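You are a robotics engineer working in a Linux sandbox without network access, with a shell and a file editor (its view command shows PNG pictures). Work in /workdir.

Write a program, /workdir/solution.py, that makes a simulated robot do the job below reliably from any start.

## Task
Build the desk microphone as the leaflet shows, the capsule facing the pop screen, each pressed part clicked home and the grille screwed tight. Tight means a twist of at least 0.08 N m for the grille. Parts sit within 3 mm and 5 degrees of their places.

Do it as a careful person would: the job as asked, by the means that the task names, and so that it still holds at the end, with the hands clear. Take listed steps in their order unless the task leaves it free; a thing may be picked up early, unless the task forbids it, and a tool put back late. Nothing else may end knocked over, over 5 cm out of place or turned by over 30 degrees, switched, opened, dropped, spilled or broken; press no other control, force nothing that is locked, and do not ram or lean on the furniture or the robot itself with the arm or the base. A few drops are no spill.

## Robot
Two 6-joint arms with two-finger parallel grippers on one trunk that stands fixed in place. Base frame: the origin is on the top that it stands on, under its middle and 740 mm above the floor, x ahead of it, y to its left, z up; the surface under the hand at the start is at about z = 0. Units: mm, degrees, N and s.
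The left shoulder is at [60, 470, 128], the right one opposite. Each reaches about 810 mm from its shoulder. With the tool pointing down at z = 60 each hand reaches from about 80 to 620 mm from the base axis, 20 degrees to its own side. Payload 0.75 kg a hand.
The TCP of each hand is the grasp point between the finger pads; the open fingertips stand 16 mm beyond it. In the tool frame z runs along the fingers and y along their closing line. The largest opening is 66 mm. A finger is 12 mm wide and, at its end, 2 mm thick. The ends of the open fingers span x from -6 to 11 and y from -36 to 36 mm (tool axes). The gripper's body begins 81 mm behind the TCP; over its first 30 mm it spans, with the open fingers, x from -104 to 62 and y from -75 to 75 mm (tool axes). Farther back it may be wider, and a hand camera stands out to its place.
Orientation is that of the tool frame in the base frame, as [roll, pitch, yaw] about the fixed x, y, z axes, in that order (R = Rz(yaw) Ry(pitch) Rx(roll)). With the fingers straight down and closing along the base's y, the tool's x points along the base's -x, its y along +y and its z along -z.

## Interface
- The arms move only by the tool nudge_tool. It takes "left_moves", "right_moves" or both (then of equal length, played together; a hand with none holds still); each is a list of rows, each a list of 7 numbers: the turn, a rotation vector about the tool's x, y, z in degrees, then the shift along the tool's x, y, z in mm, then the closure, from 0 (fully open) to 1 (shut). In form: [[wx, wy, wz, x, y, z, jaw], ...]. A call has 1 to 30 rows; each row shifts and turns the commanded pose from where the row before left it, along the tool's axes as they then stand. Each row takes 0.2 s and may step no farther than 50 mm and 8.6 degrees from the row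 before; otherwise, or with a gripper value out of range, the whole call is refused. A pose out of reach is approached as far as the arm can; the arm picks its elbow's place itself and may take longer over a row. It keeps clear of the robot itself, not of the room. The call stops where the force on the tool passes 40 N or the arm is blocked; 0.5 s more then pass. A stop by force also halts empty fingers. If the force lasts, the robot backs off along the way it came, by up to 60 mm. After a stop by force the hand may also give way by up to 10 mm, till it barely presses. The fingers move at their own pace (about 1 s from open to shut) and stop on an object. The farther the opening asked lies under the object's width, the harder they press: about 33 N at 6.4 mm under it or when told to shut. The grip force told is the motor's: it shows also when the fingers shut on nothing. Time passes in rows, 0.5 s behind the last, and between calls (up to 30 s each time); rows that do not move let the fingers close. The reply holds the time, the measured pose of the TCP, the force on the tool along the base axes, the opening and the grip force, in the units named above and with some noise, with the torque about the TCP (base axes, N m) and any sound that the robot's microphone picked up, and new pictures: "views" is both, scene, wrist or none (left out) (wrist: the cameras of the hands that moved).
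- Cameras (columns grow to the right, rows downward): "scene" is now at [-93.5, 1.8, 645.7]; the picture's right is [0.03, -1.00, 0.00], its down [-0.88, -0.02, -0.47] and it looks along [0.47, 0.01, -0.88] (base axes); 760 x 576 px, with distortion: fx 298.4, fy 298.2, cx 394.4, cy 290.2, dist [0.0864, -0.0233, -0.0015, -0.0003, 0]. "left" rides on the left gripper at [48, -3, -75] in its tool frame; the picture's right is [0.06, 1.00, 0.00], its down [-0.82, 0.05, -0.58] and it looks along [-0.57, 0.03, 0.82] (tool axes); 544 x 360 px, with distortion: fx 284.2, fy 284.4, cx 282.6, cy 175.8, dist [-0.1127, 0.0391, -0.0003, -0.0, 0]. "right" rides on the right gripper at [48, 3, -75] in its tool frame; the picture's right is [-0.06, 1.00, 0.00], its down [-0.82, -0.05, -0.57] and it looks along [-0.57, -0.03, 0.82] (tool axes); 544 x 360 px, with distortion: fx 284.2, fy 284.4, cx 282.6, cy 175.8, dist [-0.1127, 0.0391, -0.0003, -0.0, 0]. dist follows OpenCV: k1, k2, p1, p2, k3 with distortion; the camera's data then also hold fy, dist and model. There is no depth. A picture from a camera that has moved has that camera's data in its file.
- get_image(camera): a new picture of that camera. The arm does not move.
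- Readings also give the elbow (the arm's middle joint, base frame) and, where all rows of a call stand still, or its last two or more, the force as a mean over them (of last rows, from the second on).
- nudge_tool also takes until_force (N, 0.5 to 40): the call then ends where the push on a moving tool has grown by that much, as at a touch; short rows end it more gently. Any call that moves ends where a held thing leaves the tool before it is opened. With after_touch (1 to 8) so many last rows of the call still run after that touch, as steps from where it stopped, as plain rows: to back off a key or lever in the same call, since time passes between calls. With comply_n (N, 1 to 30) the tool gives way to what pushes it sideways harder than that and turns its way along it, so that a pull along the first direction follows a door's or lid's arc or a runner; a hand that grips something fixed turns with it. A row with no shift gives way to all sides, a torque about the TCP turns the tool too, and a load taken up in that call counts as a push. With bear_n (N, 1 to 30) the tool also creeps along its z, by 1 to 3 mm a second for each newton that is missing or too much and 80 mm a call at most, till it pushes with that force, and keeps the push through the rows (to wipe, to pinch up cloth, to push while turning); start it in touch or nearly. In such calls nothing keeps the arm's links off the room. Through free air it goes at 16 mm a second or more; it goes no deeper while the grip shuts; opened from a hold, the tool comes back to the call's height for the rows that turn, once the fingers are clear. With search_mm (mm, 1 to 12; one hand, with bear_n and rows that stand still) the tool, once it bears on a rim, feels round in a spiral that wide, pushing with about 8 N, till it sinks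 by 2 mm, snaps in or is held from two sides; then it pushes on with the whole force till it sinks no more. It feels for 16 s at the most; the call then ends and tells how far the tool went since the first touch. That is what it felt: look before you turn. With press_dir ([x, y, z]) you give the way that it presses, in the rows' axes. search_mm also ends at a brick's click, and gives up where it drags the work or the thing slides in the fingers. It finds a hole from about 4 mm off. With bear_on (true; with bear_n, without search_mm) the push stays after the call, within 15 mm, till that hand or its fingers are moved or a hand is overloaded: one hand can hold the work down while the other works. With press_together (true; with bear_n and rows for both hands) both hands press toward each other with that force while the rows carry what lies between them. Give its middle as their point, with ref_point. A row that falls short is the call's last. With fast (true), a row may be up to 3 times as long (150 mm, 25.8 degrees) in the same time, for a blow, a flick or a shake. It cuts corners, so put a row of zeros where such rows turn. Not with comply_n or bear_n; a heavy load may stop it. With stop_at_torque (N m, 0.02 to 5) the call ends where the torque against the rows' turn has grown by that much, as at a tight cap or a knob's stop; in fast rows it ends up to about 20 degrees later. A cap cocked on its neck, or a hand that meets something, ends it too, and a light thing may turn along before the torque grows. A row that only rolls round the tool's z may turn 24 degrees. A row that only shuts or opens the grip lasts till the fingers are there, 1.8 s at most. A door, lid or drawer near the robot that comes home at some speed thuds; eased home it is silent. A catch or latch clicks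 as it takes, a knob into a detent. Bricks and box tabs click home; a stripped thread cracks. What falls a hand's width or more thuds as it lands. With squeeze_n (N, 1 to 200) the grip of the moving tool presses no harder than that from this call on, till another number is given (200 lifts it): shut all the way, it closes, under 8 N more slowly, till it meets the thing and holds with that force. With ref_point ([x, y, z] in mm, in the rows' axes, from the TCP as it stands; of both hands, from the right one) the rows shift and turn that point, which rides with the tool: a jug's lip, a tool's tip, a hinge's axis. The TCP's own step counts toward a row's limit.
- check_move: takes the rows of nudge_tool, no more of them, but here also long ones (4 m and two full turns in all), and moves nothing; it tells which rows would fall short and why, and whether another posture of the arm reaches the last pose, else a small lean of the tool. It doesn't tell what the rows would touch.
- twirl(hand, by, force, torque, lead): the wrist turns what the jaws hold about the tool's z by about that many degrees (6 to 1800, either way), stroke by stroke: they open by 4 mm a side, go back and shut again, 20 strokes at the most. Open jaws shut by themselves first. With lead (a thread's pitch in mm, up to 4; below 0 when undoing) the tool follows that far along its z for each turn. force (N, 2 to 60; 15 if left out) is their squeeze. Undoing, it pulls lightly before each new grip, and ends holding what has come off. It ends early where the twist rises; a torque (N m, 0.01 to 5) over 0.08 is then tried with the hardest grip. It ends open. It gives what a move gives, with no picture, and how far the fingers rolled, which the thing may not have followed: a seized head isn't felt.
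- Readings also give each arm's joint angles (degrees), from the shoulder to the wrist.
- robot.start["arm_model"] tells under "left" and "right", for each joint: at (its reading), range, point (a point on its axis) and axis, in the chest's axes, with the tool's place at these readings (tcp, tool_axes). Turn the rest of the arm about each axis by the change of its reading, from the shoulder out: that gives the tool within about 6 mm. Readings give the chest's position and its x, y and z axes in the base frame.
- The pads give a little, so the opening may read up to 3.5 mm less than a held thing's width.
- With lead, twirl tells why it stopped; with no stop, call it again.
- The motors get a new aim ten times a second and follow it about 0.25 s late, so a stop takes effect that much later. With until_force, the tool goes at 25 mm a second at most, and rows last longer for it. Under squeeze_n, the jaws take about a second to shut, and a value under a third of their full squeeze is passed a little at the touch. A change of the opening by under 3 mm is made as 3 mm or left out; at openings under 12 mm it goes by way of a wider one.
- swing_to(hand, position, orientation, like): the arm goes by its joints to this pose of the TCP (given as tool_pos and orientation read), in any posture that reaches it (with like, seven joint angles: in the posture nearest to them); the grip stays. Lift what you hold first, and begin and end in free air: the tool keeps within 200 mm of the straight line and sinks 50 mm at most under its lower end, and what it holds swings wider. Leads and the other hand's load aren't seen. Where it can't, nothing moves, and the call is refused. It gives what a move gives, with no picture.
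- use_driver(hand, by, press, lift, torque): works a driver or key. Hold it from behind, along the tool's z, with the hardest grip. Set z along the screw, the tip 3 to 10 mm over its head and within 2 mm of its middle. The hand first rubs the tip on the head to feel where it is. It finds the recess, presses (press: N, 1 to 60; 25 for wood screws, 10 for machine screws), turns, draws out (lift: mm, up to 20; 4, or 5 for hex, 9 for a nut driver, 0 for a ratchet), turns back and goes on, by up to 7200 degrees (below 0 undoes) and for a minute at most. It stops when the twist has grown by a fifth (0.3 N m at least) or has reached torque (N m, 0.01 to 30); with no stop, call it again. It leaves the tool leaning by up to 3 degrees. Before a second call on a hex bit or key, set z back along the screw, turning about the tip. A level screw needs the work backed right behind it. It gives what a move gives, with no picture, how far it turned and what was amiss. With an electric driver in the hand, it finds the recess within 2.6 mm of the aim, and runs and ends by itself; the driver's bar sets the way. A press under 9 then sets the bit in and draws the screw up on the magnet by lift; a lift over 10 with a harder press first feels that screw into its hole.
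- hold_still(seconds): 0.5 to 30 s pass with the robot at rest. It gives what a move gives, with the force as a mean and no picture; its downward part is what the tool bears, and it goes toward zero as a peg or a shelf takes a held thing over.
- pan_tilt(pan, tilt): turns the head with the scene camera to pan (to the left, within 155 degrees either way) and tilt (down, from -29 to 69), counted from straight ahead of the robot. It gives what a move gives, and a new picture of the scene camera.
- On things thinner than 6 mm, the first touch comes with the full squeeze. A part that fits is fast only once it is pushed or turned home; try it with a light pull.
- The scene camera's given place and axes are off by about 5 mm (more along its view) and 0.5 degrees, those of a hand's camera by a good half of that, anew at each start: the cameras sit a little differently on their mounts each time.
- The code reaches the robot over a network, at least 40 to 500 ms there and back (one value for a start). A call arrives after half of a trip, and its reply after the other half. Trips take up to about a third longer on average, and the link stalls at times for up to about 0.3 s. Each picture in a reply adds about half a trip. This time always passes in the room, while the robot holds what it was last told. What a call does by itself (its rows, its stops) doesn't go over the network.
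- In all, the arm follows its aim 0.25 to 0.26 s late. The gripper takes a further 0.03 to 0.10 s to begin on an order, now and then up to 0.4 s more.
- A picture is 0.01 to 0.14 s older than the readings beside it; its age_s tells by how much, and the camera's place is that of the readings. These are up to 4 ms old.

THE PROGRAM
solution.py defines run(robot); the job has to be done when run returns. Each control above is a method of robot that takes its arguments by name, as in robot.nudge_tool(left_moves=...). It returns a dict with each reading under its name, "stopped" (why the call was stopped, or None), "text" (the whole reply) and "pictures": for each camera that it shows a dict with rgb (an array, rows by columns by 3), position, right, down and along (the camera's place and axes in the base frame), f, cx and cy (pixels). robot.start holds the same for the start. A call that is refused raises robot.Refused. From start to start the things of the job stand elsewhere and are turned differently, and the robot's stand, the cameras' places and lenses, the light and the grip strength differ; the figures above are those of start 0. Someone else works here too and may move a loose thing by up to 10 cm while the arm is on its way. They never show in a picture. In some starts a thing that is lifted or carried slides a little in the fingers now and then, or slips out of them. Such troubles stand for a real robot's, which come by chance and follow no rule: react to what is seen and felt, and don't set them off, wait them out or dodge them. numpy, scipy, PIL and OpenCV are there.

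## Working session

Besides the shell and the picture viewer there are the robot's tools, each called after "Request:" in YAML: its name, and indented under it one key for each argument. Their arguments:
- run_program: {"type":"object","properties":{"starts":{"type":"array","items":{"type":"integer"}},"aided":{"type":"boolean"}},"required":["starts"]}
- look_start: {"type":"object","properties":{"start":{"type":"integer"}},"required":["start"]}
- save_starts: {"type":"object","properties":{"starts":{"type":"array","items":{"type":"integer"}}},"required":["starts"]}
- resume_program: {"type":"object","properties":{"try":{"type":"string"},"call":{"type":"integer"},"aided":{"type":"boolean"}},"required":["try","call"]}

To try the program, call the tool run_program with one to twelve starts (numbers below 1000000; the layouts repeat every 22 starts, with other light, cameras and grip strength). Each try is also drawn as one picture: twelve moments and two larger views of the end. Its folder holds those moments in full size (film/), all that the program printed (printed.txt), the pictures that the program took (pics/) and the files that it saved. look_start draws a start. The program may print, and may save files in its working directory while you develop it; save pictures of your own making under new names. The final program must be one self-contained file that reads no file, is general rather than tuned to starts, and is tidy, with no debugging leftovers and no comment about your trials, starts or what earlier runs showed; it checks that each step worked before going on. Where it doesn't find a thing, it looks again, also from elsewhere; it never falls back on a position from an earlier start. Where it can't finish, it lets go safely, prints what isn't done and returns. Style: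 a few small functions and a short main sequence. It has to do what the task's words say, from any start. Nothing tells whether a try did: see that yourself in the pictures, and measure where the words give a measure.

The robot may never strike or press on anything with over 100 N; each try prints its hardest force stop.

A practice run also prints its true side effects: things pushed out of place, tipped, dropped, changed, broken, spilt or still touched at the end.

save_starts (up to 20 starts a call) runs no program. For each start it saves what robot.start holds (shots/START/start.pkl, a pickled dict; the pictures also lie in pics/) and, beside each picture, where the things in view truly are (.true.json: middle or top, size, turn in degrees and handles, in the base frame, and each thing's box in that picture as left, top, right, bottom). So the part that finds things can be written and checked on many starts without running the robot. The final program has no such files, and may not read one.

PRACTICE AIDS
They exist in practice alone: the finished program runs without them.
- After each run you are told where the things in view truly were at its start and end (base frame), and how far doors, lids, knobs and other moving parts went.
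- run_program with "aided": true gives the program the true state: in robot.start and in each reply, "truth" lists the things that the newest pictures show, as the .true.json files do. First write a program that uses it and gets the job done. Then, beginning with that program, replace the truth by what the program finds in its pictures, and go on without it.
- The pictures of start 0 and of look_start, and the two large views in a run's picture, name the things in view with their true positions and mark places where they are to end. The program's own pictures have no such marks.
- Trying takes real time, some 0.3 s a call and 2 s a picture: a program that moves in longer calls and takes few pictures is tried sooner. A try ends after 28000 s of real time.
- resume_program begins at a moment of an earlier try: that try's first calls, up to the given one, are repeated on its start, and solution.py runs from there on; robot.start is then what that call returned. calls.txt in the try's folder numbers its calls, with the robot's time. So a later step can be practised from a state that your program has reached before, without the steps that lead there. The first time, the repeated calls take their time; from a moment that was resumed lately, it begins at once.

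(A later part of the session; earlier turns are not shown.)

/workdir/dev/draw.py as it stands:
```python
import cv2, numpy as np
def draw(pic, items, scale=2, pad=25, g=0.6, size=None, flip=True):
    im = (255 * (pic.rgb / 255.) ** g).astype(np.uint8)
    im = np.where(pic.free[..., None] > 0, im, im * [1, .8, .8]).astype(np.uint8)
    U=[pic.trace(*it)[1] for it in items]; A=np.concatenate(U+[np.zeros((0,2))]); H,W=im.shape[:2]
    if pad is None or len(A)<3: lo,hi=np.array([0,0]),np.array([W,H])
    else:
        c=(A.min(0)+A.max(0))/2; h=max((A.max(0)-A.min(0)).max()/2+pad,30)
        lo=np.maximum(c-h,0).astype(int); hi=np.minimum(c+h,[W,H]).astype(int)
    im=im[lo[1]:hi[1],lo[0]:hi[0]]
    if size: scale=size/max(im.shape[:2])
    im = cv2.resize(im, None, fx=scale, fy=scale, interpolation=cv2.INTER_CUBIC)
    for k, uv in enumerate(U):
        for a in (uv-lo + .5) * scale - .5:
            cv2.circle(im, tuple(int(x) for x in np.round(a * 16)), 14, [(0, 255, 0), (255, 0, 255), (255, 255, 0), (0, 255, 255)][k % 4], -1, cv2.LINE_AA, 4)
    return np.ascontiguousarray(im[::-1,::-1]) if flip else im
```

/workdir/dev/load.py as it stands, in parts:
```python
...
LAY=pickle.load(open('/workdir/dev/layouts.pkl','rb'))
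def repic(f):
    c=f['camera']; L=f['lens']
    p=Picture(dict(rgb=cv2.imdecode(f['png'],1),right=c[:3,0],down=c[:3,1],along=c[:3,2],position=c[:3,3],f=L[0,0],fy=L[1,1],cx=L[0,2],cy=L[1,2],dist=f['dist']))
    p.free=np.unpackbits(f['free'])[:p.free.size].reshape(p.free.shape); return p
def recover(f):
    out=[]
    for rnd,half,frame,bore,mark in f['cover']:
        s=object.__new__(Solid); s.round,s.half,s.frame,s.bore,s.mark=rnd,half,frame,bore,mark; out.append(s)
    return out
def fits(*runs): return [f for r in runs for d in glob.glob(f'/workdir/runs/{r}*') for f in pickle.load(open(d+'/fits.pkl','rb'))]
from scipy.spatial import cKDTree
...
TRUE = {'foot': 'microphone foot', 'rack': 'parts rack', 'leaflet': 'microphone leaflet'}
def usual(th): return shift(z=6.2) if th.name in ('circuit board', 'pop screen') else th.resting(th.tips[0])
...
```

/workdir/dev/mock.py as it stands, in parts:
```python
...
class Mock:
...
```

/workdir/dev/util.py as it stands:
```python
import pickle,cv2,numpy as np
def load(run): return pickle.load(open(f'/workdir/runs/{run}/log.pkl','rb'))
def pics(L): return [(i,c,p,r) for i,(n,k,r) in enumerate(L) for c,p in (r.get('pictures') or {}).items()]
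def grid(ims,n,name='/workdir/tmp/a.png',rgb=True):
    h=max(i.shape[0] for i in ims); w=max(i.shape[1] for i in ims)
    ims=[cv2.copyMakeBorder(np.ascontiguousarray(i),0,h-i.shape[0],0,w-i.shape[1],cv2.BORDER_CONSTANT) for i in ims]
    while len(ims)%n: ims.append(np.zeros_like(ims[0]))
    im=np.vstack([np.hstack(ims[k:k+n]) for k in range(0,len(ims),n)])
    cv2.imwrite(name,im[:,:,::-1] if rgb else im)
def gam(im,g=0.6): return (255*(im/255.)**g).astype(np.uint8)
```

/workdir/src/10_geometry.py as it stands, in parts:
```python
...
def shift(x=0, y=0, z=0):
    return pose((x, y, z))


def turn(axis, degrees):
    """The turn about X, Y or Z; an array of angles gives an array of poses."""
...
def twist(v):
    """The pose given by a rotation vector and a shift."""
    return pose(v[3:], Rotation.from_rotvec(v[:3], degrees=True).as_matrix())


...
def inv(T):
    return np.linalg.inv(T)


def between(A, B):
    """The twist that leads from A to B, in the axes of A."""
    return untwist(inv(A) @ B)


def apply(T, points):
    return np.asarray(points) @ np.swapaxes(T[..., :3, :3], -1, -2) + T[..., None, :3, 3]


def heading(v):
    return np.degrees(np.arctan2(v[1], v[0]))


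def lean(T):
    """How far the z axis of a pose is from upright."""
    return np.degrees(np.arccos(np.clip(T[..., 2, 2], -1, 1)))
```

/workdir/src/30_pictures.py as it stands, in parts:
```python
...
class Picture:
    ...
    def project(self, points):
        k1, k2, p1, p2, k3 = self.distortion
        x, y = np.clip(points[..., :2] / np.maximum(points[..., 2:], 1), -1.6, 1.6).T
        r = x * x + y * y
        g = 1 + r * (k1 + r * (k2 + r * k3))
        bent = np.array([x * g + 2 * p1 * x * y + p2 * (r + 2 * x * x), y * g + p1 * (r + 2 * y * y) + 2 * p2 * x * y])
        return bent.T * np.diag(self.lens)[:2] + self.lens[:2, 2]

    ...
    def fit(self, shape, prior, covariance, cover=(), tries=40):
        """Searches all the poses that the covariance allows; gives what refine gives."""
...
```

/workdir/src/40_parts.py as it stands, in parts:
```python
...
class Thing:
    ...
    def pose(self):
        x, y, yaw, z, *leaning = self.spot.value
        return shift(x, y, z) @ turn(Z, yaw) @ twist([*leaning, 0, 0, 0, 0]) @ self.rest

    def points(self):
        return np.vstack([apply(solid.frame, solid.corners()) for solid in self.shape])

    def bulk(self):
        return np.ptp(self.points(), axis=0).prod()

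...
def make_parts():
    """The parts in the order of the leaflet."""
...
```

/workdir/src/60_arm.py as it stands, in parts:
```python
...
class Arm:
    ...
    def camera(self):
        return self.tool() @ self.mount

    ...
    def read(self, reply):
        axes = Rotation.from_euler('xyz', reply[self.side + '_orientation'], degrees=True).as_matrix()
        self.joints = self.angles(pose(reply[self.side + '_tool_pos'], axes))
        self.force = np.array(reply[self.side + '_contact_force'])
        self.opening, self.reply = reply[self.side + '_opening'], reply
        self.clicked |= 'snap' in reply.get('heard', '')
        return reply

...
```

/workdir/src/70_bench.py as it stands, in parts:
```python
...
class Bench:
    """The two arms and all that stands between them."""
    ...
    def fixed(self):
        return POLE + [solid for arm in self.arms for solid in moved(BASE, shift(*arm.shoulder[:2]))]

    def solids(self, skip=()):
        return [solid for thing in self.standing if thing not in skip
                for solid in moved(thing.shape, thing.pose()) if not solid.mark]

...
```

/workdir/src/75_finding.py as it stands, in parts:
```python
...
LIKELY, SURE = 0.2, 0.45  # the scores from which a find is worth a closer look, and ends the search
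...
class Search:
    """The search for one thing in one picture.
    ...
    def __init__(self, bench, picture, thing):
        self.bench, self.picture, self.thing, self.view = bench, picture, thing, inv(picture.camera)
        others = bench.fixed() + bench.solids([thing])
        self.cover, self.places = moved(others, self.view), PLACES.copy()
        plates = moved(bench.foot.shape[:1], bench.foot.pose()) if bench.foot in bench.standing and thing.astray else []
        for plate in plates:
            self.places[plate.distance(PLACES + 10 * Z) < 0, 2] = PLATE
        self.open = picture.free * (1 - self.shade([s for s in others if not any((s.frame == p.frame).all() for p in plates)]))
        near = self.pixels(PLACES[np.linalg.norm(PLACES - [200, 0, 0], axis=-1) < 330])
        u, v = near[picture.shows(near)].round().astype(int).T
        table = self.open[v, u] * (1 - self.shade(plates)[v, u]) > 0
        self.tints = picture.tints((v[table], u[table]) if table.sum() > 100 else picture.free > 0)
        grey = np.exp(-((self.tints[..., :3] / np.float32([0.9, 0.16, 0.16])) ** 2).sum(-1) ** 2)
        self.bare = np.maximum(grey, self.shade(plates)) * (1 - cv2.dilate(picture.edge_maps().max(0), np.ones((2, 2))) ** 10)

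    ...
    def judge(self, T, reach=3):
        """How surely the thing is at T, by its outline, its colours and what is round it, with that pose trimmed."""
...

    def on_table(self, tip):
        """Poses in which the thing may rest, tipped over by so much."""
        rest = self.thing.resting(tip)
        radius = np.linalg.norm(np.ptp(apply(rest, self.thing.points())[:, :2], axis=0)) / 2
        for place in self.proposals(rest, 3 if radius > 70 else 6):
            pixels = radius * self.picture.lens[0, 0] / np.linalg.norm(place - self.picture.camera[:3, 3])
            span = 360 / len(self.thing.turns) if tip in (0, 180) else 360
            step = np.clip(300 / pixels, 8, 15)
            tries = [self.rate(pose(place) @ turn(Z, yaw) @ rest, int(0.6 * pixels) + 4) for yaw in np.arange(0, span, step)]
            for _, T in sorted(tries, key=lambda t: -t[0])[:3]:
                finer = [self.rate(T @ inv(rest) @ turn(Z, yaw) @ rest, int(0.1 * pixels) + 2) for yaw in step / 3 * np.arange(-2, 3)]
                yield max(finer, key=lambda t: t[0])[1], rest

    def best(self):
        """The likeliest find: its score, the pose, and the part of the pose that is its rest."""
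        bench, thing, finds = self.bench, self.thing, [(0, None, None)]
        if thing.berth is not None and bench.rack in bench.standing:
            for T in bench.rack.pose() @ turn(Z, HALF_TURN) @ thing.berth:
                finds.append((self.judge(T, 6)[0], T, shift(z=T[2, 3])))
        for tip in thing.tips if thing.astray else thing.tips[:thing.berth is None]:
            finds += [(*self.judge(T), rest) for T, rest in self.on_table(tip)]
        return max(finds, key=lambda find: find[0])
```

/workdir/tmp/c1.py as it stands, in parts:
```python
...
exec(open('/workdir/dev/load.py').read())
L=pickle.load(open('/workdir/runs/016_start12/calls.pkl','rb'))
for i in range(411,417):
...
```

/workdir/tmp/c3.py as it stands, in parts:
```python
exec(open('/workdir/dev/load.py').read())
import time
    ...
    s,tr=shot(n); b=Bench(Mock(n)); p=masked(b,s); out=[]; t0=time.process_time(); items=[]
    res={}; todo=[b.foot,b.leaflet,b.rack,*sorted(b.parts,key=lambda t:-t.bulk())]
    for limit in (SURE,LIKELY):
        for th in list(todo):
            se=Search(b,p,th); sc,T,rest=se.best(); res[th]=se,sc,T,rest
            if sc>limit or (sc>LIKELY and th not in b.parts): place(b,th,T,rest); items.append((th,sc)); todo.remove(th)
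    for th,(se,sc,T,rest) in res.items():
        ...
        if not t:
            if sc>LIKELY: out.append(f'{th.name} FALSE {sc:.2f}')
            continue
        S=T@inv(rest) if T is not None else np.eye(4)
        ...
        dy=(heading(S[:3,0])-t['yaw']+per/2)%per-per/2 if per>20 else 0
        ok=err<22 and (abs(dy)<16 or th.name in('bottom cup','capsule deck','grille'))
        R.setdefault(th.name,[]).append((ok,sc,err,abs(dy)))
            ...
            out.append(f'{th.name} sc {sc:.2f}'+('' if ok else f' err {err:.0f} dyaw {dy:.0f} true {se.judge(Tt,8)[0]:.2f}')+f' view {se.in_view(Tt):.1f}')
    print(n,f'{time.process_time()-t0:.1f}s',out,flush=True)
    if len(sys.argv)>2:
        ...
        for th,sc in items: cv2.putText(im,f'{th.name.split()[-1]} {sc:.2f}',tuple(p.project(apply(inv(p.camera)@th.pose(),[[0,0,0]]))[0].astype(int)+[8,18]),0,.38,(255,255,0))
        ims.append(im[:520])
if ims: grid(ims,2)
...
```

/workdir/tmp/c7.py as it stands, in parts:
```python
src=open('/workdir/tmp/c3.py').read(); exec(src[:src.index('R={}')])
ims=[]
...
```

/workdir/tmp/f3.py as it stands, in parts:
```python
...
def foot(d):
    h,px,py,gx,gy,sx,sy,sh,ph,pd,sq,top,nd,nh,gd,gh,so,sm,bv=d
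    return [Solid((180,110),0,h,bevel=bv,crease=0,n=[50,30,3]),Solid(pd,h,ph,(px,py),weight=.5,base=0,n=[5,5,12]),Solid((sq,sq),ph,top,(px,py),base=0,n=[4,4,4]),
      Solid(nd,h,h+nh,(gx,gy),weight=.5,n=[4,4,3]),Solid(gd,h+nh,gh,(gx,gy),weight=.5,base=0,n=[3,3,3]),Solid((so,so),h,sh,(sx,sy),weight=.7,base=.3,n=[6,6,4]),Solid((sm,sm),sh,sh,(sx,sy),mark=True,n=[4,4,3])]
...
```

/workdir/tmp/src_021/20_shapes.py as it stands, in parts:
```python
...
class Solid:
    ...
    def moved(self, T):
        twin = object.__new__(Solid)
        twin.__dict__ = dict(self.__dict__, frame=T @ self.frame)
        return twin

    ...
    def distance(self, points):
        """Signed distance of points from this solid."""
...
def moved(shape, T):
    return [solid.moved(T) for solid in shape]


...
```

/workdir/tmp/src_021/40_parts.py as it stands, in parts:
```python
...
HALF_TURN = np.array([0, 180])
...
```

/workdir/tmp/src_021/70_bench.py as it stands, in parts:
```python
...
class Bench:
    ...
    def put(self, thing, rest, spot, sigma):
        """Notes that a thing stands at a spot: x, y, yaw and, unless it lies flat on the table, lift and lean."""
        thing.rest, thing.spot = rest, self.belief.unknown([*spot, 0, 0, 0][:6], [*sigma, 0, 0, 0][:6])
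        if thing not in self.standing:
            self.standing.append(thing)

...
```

View /workdir/tmp/a.png

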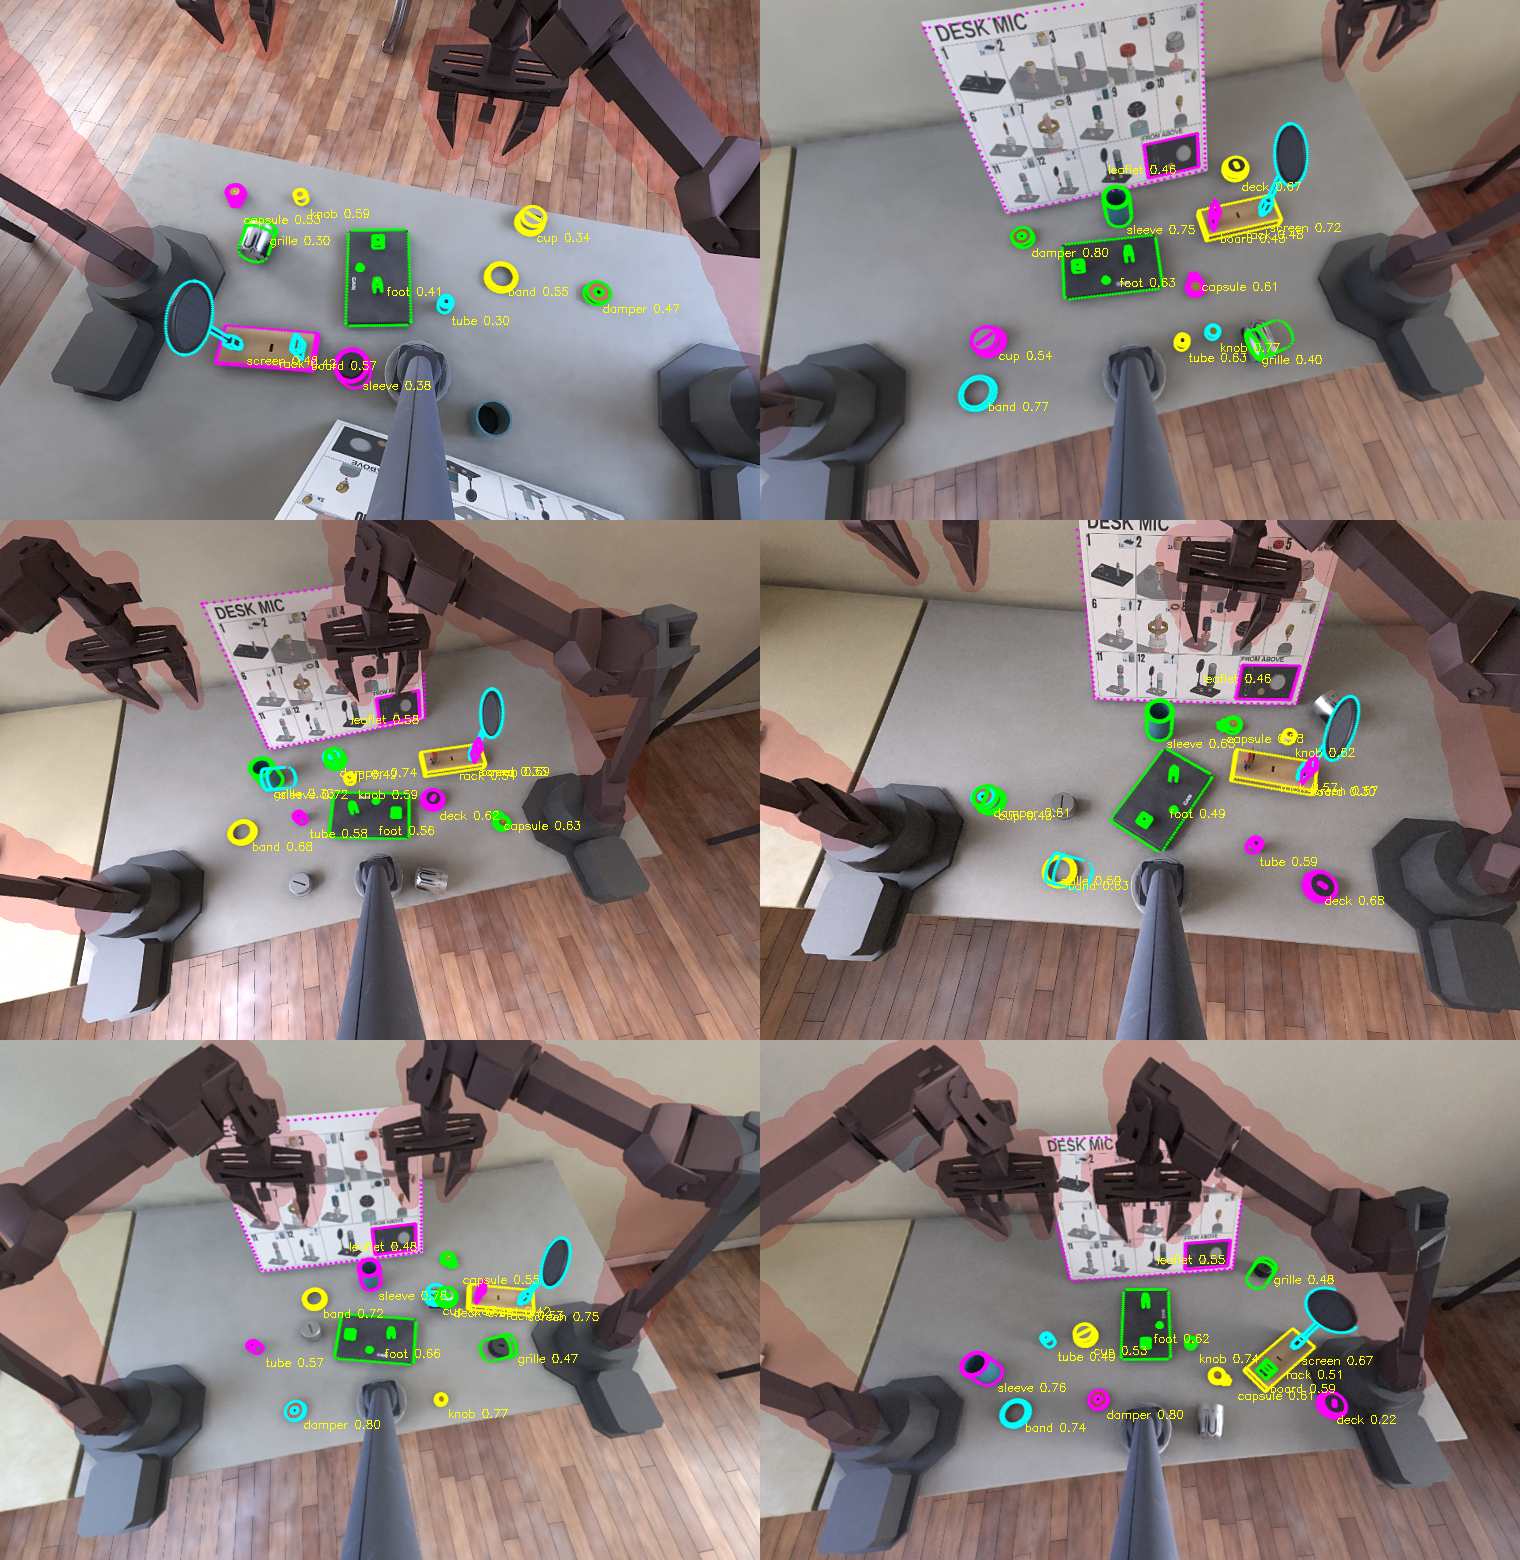

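```bash
cd /workdir; python3 - <<'E'
p='src/30_pictures.py'; s=open(p).read()
s=s.replace("""        x, y = np.clip(points[..., :2] / np.maximum(points[..., 2:], 1), -1.6, 1.6).T
        r = x * x + y * y
""","""        x, y = (points[..., :2] / np.maximum(points[..., 2:], 5)).T
        r = np.minimum(x * x + y * y, 2.5)
""")
s=s.replace("bent = np.array([x * g + 2 * p1 * x * y + p2 * (r + 2 * x * x), y * g + p1 * (r + 2 * y * y) + 2 * p2 * x * y])","g += 2 * np.clip(p1 * y + p2 * x, -0.01, 0.01)\n        bent = np.array([x * g + p2 * r, y * g + p1 * r])")
open(p,'w').write(s)
p='src/75_finding.py'; s=open(p).read()
s=s.replace("""        return max(finds, key=lambda find: find[0])
""","""        return max((find for find in finds if find[1] is None or self.has_room(find[1])), key=lambda find: find[0])
""")
s=s.replace("""    def on_table(self""","""    def has_room(self, T):
        middle = apply(T, self.thing.points()).mean(0)
        return all(solid.distance(middle) > 5 for solid in self.others)

    def on_table(self""")
s=s.replace("        others = bench.fixed() + bench.solids([thing])\n","        self.others = others = bench.fixed() + bench.solids([thing])\n")
open(p,'w').write(s)
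p='tmp/c3.py'; s=open(p).read()
s=s.replace("key=lambda t:-t.bulk()","key=lambda t:(np.abs(t.tint[:3]).sum()<.4,-t.bulk())").replace("            if sc>LIKELY: out.append(f'{th.name} FALSE {sc:.2f}')\n","")
s=s.replace("ok=err<22","ok=err<(32 if th.name in('grille','leaflet') else 22)")
open(p,'w').write(s)
E
export OMP_NUM_THREADS=1; (timeout 550 python3 tmp/c3.py "range(20)" > tmp/o1 &  timeout 550 python3 tmp/c3.py "range(20,40)" > tmp/o2; wait); grep -v "\[\]" tmp/o1; grep -v "\[\]" tmp/o2
```

```text
1 8.3s ['circuit board sc 0.30 view 0.8', 'grille sc 0.49 err 377 dyaw 172 true 0.34 view 1.0']
2 8.2s ['grille sc 0.28 view 1.0']
6 12.2s ['body sleeve sc 0.38 err 219 dyaw 0 true 0.28 view 1.0', 'capsule deck sc 0.09 err 549 dyaw 79 true 0.24 view 0.4', 'grille sc 0.30 view 1.0', 'stem tube sc 0.29 view 1.0']
7 10.2s ['circuit board sc 0.25 view 0.8', 'grille sc 0.32 err 137 dyaw -171 true 0.25 view 1.0', 'bottom cup sc 0.43 err 28 dyaw -45 true 0.37 view 1.0']
13 9.0s ['circuit board sc 0.27 view 0.8', 'grille sc 0.50 err 598 dyaw 45 true 0.16 view 0.7']
16 9.5s ['capsule deck sc 0.11 err 491 dyaw 33 true 0.21 view 0.1']
17 10.3s ['bottom cup sc 0.38 err 93 dyaw 22 true 0.32 view 1.0']
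18 10.6s ['bottom cup sc 0.34 err 28 dyaw 45 true 0.30 view 1.0']
foot           20 / 20 score [0.41 0.48 0.62] err [ 5.49 10.36] yaw [0.33 1.33]
leaflet        16 / 16 score [0.36 0.39 0.48] err [ 7.52 25.01] yaw [0.33 2.67]
rack           18 / 18 score [0.44 0.47 0.52] err [ 7.57 16.33] yaw [1.15 2.2 ]
pop screen     20 / 20 score [0.41 0.56 0.7 ] err [ 7.63 15.7 ] yaw [1.  2.2]
body sleeve    19 / 20 score [0.43 0.65 0.75] err [ 4.78 14.87] yaw [0. 0.]
capsule deck   18 / 20 score [0.59 0.61 0.68] err [ 6.26 14.29] yaw [12.32 40.  ]
brass band     20 / 20 score [0.54 0.63 0.72] err [ 6.06 13.89] yaw [0. 0.]
circuit board  20 / 20 score [0.25 0.3  0.42] err [ 7.31 17.74] yaw [1.  2.2]
rubber damper  20 / 20 score [0.46 0.66 0.76] err [ 4.62 12.75] yaw [0. 0.]
capsule        20 / 20 score [0.5  0.52 0.59] err [ 7.18 14.13] yaw [2. 9.]
gain knob      20 / 20 score [0.57 0.61 0.73] err [ 7.01 17.63] yaw [0. 0.]
grille         17 / 20 score [0.28 0.33 0.44] err [10.87 29.86] yaw [ 85. 169.]
bottom cup     17 / 20 score [0.33 0.33 0.4 ] err [ 6.52 20.58] yaw [ 6. 18.]
stem tube      20 / 20 score [0.29 0.43 0.55] err [ 5.85 13.69] yaw [0. 0.]
23 9.1s ['pop screen sc 0.16 view 0.1']
24 10.1s ['leaflet sc 0.30 view 0.5']
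28 10.8s ['grille sc 0.26 view 1.0']
35 9.0s ['grille sc 0.26 err 32 dyaw 106 true 0.18 view 0.8']
36 9.5s ['grille sc 0.50 err 471 dyaw -65 true 0.44 view 1.0', 'bottom cup sc 0.38 err 36 dyaw -30 true 0.28 view 1.0']
38 9.6s ['capsule deck sc 0.09 err 498 dyaw 23 true 0.13 view 0.1']
foot           20 / 20 score [0.44 0.55 0.62] err [ 6.2 11.8] yaw [0.33 2.  ]
leaflet        17 / 17 score [0.3  0.37 0.48] err [ 8.77 12.62] yaw [0.33 2.67]
rack           19 / 19 score [0.41 0.48 0.51] err [ 5.67 15.35] yaw [0.85 2.  ]
pop screen     20 / 20 score [0.16 0.48 0.71] err [ 5.3  15.84] yaw [0.86 2.18]
body sleeve    20 / 20 score [0.32 0.64 0.76] err [ 5.75 11.64] yaw [0. 0.]
capsule deck   19 / 20 score [0.32 0.63 0.69] err [ 6.01 15.37] yaw [ 7. 78.]
brass band     20 / 20 score [0.48 0.61 0.72] err [ 5.6  16.02] yaw [0. 0.]
circuit board  20 / 20 score [0.33 0.35 0.41] err [ 5.71 15.17] yaw [0.86 2.18]
rubber damper  20 / 20 score [0.46 0.71 0.79] err [ 6.76 12.29] yaw [0. 0.]
capsule        20 / 20 score [0.51 0.52 0.58] err [ 5.9  15.62] yaw [2.5 6. ]
gain knob      20 / 20 score [0.53 0.59 0.75] err [ 4.86 15.27] yaw [0. 0.]
grille         18 / 20 score [0.26 0.33 0.42] err [ 6.77 28.46] yaw [ 87. 121.]
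bottom cup     19 / 20 score [0.32 0.33 0.41] err [ 7.97 13.12] yaw [ 6. 17.]
stem tube      20 / 20 score [0.3  0.48 0.51] err [ 6.25 13.75] yaw [0. 0.]
```

```bash
cd /workdir; sed -i 's/        ims.append(im\[:520\])/        im=np.where(se.open[...,None]>0,im,im*[.7,.7,1]).astype(np.uint8); ims.append(im[60:500])/' tmp/c3.py; OMP_NUM_THREADS=1 timeout 550 python3 tmp/c3.py "[1,6,16,36]" draw >/dev/null
```

```text
(no output)
```

View /workdir/tmp/a.png

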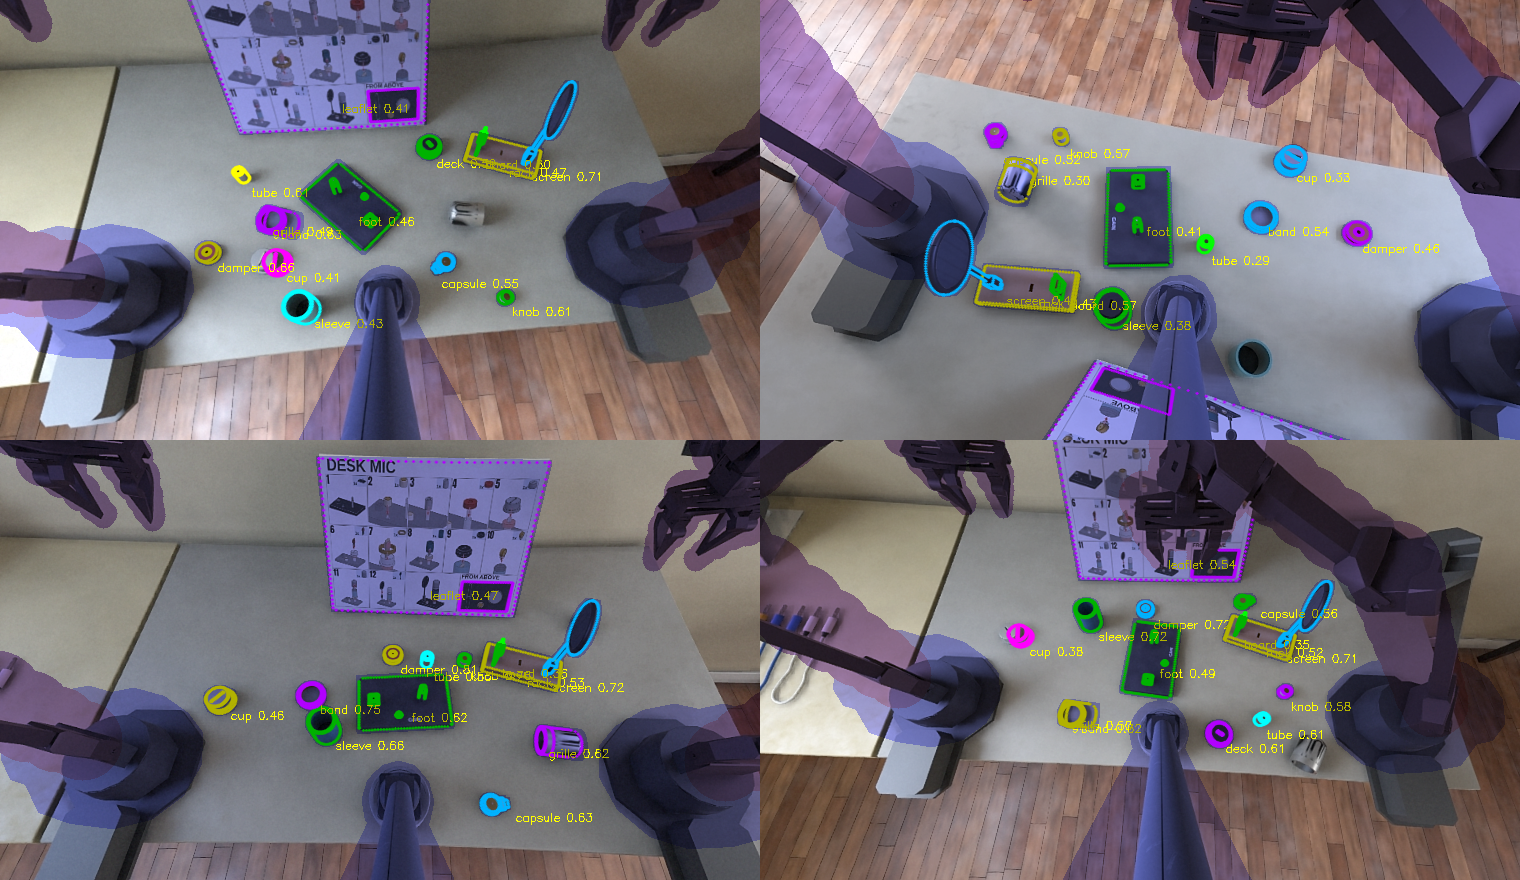

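```bash
cd /workdir; python3 - <<'E'
p='src/75_finding.py'; s=open(p).read()
a=s.index("    def has_room"); b=s.index("    def on_table")
s=s[:a]+'''    def has_room(self, T, height):
        """Whether all else leaves room for the thing at T, at that height above its lowest point."""
        points = apply(T, self.thing.points())
        core = (0.7 * points + 0.3 * points.mean(0)) * [1, 1, 0] + (points[:, 2].min() + height) * Z
        return all(solid.distance(core).min() > 0 for solid in self.others)

'''+s[b:]
a=s.index("    def best(self")
s=s[:a]+'''    def best(self):
        """The likeliest find: its score, the pose, and the part of the pose that is its rest."""
        bench, thing, finds = self.bench, self.thing, [(0, None, None)]
        if thing.berth is not None and bench.rack in bench.standing:
            berths = bench.rack.pose() @ turn(Z, HALF_TURN) @ thing.berth
            finds += [(self.judge(T, 6)[0], T, shift(z=T[2, 3])) for T in berths if self.has_room(T, 25)]
        for tip in thing.tips if thing.astray else thing.tips[:thing.berth is None]:
            finds += [(*self.judge(T), rest) for T, rest in self.on_table(tip) if self.has_room(T, 5)]
        return max(finds, key=lambda find: find[0])


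'''
s=s.replace("        self.others = others = bench.fixed() + bench.solids([thing])\n","        self.others = others = bench.fixed() + bench.solids([thing, *bench.parts] if thing is bench.rack else [thing])\n")
open(p,'w').write(s)
p='tmp/c3.py'; s=open(p).read()
s=s.replace("for limit in (SURE,LIKELY):","for limit in (.5,.4,.3,.2):").replace("if sc>limit or (sc>LIKELY and th not in b.parts)","if sc>limit or (sc>.3 and th not in b.parts)")
open(p,'w').write(s)
E
cat > tmp/c8.py <<'E'
exec(open('/workdir/dev/load.py').read())
import time
R={}; ims=[]
for d in sorted(sum([glob.glob(f'/workdir/runs/{r}*') for r in sys.argv[1].split(',')],[])):
    F=pickle.load(open(d+'/fits.pkl','rb')); L=pickle.load(open(d+'/calls.pkl','rb')); n=int(d.split('start')[1])
    for i,f in enumerate(F):
        if f['fn']!='look' or f['name']=='foot' or np.sqrt(np.diag(f['cov']))[3:].max()<5 or f['out'][0]<.3: continue
        tr=dict(LAY[n%22])
        for _,_,r in L[:f['n']]:
            for t in r.get('truth') or []: tr[t['name']]=t
        b=Bench(Mock(0)); th=next(p for p in b.parts if p.name==f['name']); k=b.parts.index(th)
        for o in [b.foot,b.rack,b.leaflet,*b.parts[k:]]:
            t=tr.get(TRUE.get(o.name,o.name))
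            if t: b.put(o,usual(o),[*t['centre'][:2],t['yaw']],[1,1,1])
        for o in b.parts[:k]: b.foot.shape+=moved(o.shape,o.seat)
        p=repic(f); T0=th.pose(); C=T0@inv(f['out'][1])
        if len(th.turns)>2 and th.name!='grille':
            a=heading((p.camera@f['out'][1])[:3,0])-heading(T0[:3,0]); C=T0@turn(Z,a)@inv(f['out'][1])
        p.camera=C; out=[]
        for astray in (False,True):
            th.astray=astray; t0=time.process_time(); se=Search(b,p,th); sc,T,rest=se.best()
            if T is None: out+=[0,999,0,0]; continue
            S=T@inv(rest); S0=T0@inv(th.rest); per=360 if th.name in ('grille','capsule') else 360/len(th.turns)
            out+=[sc,np.linalg.norm(S[:2,3]-S0[:2,3]),abs((heading(S[:3,0])-heading(S0[:3,0])+per/2)%per-per/2) if per>20 else 0,abs(lean(T)-lean(T0))]
        R.setdefault(th.name,[]).append(out+[se.judge(T0)[0],time.process_time()-t0])
        if out[1]>6 or out[2]>10 or out[5]>6 or out[7]>5: print(d[-11:],i,th.name,np.array(R[th.name][-1]))
for k,v in R.items(): v=np.array(v); print(k.ljust(14),len(v),'score',np.percentile(v[:,0],[0,50]),'err',np.percentile(v[:,1],[50,100]),'yaw',np.percentile(v[:,2],[50,100]),'t',v[:,-1].max().round(1))
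E
export OMP_NUM_THREADS=1; (timeout 570 python3 tmp/c3.py "range(40)" > tmp/o1 &  timeout 570 python3 tmp/c8.py 016,015 > tmp/o2 2>&1; wait); grep -v "\[\]" tmp/o1 | grep -v score; cat tmp/o2
```

```text
1 11.6s ['circuit board sc 0.30 view 0.8', 'grille sc 0.35 err 318 dyaw -166 true 0.34 view 1.0']
2 13.2s ['grille sc 0.28 view 1.0']
6 18.7s ['body sleeve sc 0.29 view 1.0', 'grille sc 0.30 view 1.0', 'stem tube sc 0.29 view 1.0']
7 10.7s ['circuit board sc 0.25 view 0.8', 'grille sc 0.32 err 137 dyaw -171 true 0.25 view 1.0', 'bottom cup sc 0.43 err 28 dyaw -45 true 0.37 view 1.0']
13 13.0s ['circuit board sc 0.27 view 0.8', 'grille sc 0.41 err 548 dyaw 53 true 0.16 view 0.7', 'bottom cup sc 0.20 err 547 dyaw 26 true 0.11 view 0.1']
16 12.6s ['capsule deck sc 0.11 err 491 dyaw 33 true 0.21 view 0.1']
17 11.4s ['bottom cup sc 0.34 err 41 dyaw -58 true 0.32 view 1.0']
18 11.4s ['bottom cup sc 0.34 err 28 dyaw 45 true 0.30 view 1.0']
23 8.2s ['pop screen sc 0.16 view 0.1']
28 18.8s ['grille sc 0.26 view 1.0']
35 13.3s ['grille sc 0.26 err 32 dyaw 106 true 0.18 view 0.8']
36 11.6s ['bottom cup sc 0.38 err 36 dyaw -30 true 0.28 view 1.0']
38 11.1s ['capsule deck sc 0.09 err 498 dyaw 23 true 0.13 view 0.1']
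/015_start2 15 stem tube [  0.67   0.78   0.     0.     0.33 382.34   0.    90.     0.67   1.04]
/015_start2 69 capsule deck [  0.33   0.22  24.33   0.     0.35   0.65  78.33 180.     0.35   5.27]
/015_start9 6 gain knob [  0.66   0.24   0.     0.     0.66   0.27   0.   180.     0.65   1.38]
/015_start9 69 capsule deck [  0.68   0.6    2.67   0.     0.75   0.98  88.   180.     0.68   4.83]
016_start19 6 gain knob [  0.59   0.2    0.     0.     0.6    0.32   0.   180.     0.58   1.38]
016_start19 111 capsule deck [  0.73   0.36   3.     0.     0.75   0.39  55.67 180.     0.71   5.53]
016_start19 141 grille [  0.26   8.28 178.     0.     0.26   8.28 178.     0.     0.29   2.16]
/016_start2 6 gain knob [  0.47   0.21   0.     0.     0.48   0.26   0.   180.     0.47   1.26]
/016_start2 21 stem tube [  0.68   0.17   0.     0.     0.34 382.17   0.    90.     0.68   1.21]
/016_start2 112 capsule deck [  0.66   1.17   3.     0.     0.7    0.59  67.   180.     0.64   5.29]
/016_start2 142 grille [ 0.29 14.4  92.67  0.    0.29 14.4  92.67  0.    0.31  2.29]
/016_start3 6 gain knob [  0.51   0.43   0.     0.     0.52   0.26   0.   180.     0.51   1.26]
/016_start3 159 grille [ 0.36 16.12 92.    0.    0.36 16.12 92.    0.    0.4   2.2 ]
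/016_start9 117 capsule deck [  0.68   0.97  10.67   0.     0.75   0.98  50.67 180.     0.68   5.25]
gain knob      10 score [0.47 0.58] err [0.25 0.43] yaw [0. 0.] t 1.4
stem tube      10 score [0.42 0.58] err [0.34 0.78] yaw [0. 0.] t 1.3
rubber damper  10 score [0.56 0.7 ] err [0.12 0.61] yaw [0. 0.] t 1.6
bottom cup     11 score [0.35 0.52] err [0.44 0.77] yaw [2.   9.33] t 4.7
circuit board  9 score [0.27 0.45] err [0.51 0.92] yaw [0. 0.] t 1.4
brass band     8 score [0.69 0.74] err [0.15 0.43] yaw [0. 0.] t 2.3
body sleeve    8 score [0.44 0.54] err [0.26 0.37] yaw [0. 0.] t 2.1
capsule deck   9 score [0.33 0.6 ] err [0.6  1.17] yaw [ 2.67 24.33] t 5.6
capsule        5 score [0.42 0.56] err [0.47 0.87] yaw [0.33 0.67] t 1.8
grille         5 score [0.26 0.34] err [ 8.28 16.12] yaw [ 92. 178.] t 2.3
pop screen     3 score [0.64 0.69] err [1.02 1.04] yaw [0. 0.] t 1.4
```

```bash
cd /workdir; cat > tmp/c9.py <<'E'
exec(open('/workdir/dev/load.py').read())
ims=[]
for r,ks in (('015_start2',(69,70)),('016_start9',(117,118)),('016_start2',(112,113)),('016_start19',(141,142))):
    F=fits(r)
    for k in ks:
        f=F[k]; p=repic(f); th=next(t for t in make_parts() if t.name==f['name'])
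        c=p.project(apply(f['out'][1],[th.points().mean(0)]))[0].astype(int); h=int(45*284/f['out'][1][2,3])
        im=p.rgb[max(c[1]-h,0):c[1]+h,max(c[0]-h,0):c[0]+h]
        ims.append(cv2.resize(gam(im,.45 if 'deck' in th.name else .8),(330,330),interpolation=cv2.INTER_CUBIC))
grid(ims,4)
E
python3 tmp/c9.py
```

```text
(no output)
```

View /workdir/tmp/a.png

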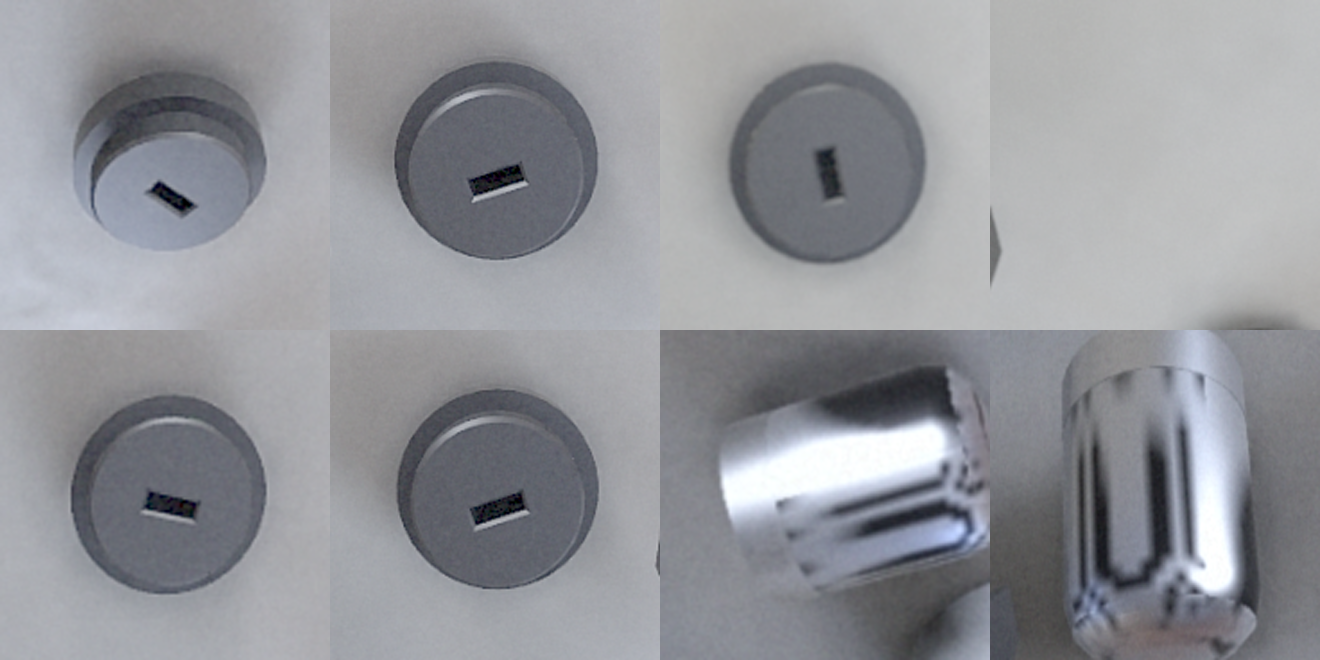

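```bash
cd /workdir; cat > tmp/c10.py <<'E'
exec(open('/workdir/dev/load.py').read())
import time
name=sys.argv[1]
for d in sorted(sum([glob.glob(f'/workdir/runs/{r}*') for r in ('013','014','015','016')],[])):
    if not os.path.exists(d+'/fits.pkl'): continue
    F=pickle.load(open(d+'/fits.pkl','rb'))
    for i,f in enumerate(F):
        if f['fn']!='look' or f['name']!=name or np.sqrt(np.diag(f['cov']))[3:].max()<5 or f['out'][0]<.3: continue
        th=next(p for p in make_parts() if p.name==name); rest=usual(th); p=repic(f); S=f['out'][1]@inv(rest); cover=recover(f)
        A=np.column_stack([between(rest,twist(v)@rest) for v in np.eye(6)]); cov=A*np.square([.3,.3,5,3,3,.5])@A.T
        span=360 if name=='grille' else 180; t0=time.process_time()
        r=[p.fit(th.shape,S@shift(3,-3)@turn(Z,y+5)@rest,cov,cover,6) for y in range(0,span,15)]
        q=np.array([x[0] for x in r]); k=q.argmax()
        print(d[-11:],i,(q*100).round().astype(int),'best',heading((inv(S)@r[k][1]@inv(rest))[:3,0]).round(1),f'{time.process_time()-t0:.1f}s')
E
export OMP_NUM_THREADS=1; python3 tmp/c10.py grille > tmp/o1 & python3 tmp/c10.py "capsule deck" > tmp/o2;  python3 tmp/c10.py "bottom cup" >> tmp/o2; wait; cat tmp/o1 tmp/o2
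```

```text
/013_start1 27 [36 20 16 16 17 17 19 20 19 16 15 24 33 24 18 14 14 20 20 17 15 12 13 32] best 1.2 3.9s
/013_start1 28 [62 16 12 10  9 10 16 12 11 13 13 18 23 18 14 14 16 14 13 10 11  9 13 61] best 0.5 4.6s
/013_start1 29 [46 12 14 12 13 10 14  6 12 14 17 22 29 13 15 15 13 14 14  9 11 11 14 46] best -0.2 5.1s
/013_start1 30 [32 18 12  9 13 12  9  9  9 12 15 16 20 13 15 12 11 14 11 13 15 15 19 33] best -3.2 4.6s
/013_start9 28 [43 13 10 12 12  9 13  8 13 13 13 18 14 11 14 16 12 16 16  9 12 10 12 43] best -0.7 4.9s
/013_start9 29 [52 16 11  9  9  9 12 12 10 12 13 16 21 21 17 15 14 17 14 15 10 14 11 51] best 1.4 4.9s
/013_start9 30 [21 20 11 12  9 17 14 13 14 11 14 20 21 13 17 14 12 13 14 12 12 11 15 16] best 3.9 4.6s
016_start12 141 [34 21 16 11 11 13 12 12 12 16 15 18 17 14 11 13 17 16 13 14 14 17 21 24] best 0.5 5.2s
016_start19 141 [39 19 14 14 14 18 15 15 15 16 16 22 26 16 13 16 13 19 18 13 16 12 14 36] best 0.1 5.2s
/016_start2 142 [42 16 18 18 15 14 14 13 16 17 15 18 25 14 16 18 17 24 19 20 13 12 12 42] best 0.4 4.7s
/016_start3 159 [40 14 12 12 11 17 21 17 15 16 17 17 29 15 14 13 18 20 14 14 12 18 17 21] best 0.2 4.1s
/016_start9 155 [42 14 14 13 11 17 21 15 11 14 14 17 17 18 15 15 17 18 17 17 11 11 15 42] best -0.3 4.2s
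/013_start1 19 [59 55 53 53 54 53 53 51 53 53 57 58] best 5.0 2.6s
/013_start1 20 [47 44 44 43 44 43 44 43 44 42 45 44] best 4.5 2.6s
/013_start1 21 [54 50 48 48 47 48 48 48 47 48 51 52] best 4.3 2.8s
/013_start1 22 [65 60 56 56 56 56 56 56 56 55 58 60] best 3.3 3.1s
/013_start9 19 [45 43 38 37 38 38 38 39 39 37 41 42] best 4.5 2.9s
/013_start9 20 [63 56 53 53 53 54 52 53 52 53 56 60] best 3.2 3.0s
/013_start9 21 [57 53 49 49 49 48 49 49 49 49 52 54] best 3.5 3.0s
/013_start9 22 [60 55 53 50 51 52 52 51 52 50 53 57] best 4.1 2.9s
/015_start0 71 [45 43 42 42 42 42 42 42 42 42 44 43] best 4.3 3.1s
/015_start2 69 [62 61 58 56 56 56 58 57 56 57 58 60] best 4.4 3.1s
/015_start9 69 [52 49 47 47 47 47 46 48 48 47 49 52] best 5.4 2.9s
016_start12 111 [55 51 50 48 48 48 48 48 48 48 51 53] best 4.6 3.2s
016_start19 111 [59 56 53 53 54 52 52 53 53 52 55 57] best 4.6 3.1s
/016_start2 112 [56 52 52 51 52 50 49 51 50 51 53 55] best 4.1 3.1s
/016_start3 111 [58 58 54 52 53 52 52 52 53 52 56 57] best 5.2 3.1s
/016_start9 117 [54 52 51 47 48 49 48 48 50 49 49 52] best 5.3 2.8s
/016_start9 119 [58 55 53 52 52 52 53 53 52 52 54 58] best 170.7 2.6s
/013_start1 5 [50 38 35 35 35 34 34 34 37 36 38 46] best 0.8 2.4s
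/013_start1 6 [54 46 45 45 44 43 44 45 44 45 47 51] best 0.3 2.7s
/013_start1 7 [68 56 53 53 53 52 53 53 54 53 54 65] best 0.3 3.1s
/013_start1 8 [57 45 43 44 42 42 43 42 43 43 45 49] best 1.0 2.9s
/013_start9 5 [54 45 43 43 43 43 42 43 45 43 44 46] best 2.2 2.6s
/013_start9 6 [59 53 50 52 51 51 50 51 51 51 53 54] best 1.2 2.9s
/013_start9 7 [57 47 44 43 44 43 43 44 45 44 46 49] best 1.1 2.9s
/013_start9 8 [62 52 50 51 49 49 49 50 50 50 52 57] best 0.7 3.2s
/015_start0 35 [47 37 35 36 35 35 35 36 35 35 38 40] best 0.8 2.9s
/015_start1 33 [55 46 44 45 43 43 42 43 44 45 46 51] best 0.9 3.0s
/015_start2 33 [48 40 40 39 38 38 38 38 39 39 40 42] best 1.1 3.0s
/015_start9 33 [61 48 45 46 46 44 44 44 45 46 47 54] best 0.9 3.1s
/016_start0 53 [45 38 36 36 35 35 35 35 35 36 37 39] best 1.1 3.3s
/016_start0 55 [50 43 41 41 41 40 40 40 41 40 43 44] best 1.8 3.2s
016_start12 51 [56 45 44 44 43 42 43 43 42 43 44 49] best 0.7 3.2s
016_start19 51 [43 42 40 40 39 39 38 38 39 40 41 44] best 170.8 3.2s
/016_start2 51 [50 42 40 41 39 39 39 40 41 40 42 43] best 1.1 3.2s
/016_start3 51 [43 38 36 35 37 36 36 36 36 37 38 41] best 4.3 3.2s
/016_start9 51 [58 45 43 43 42 42 42 43 42 42 44 47] best 0.9 3.3s
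```

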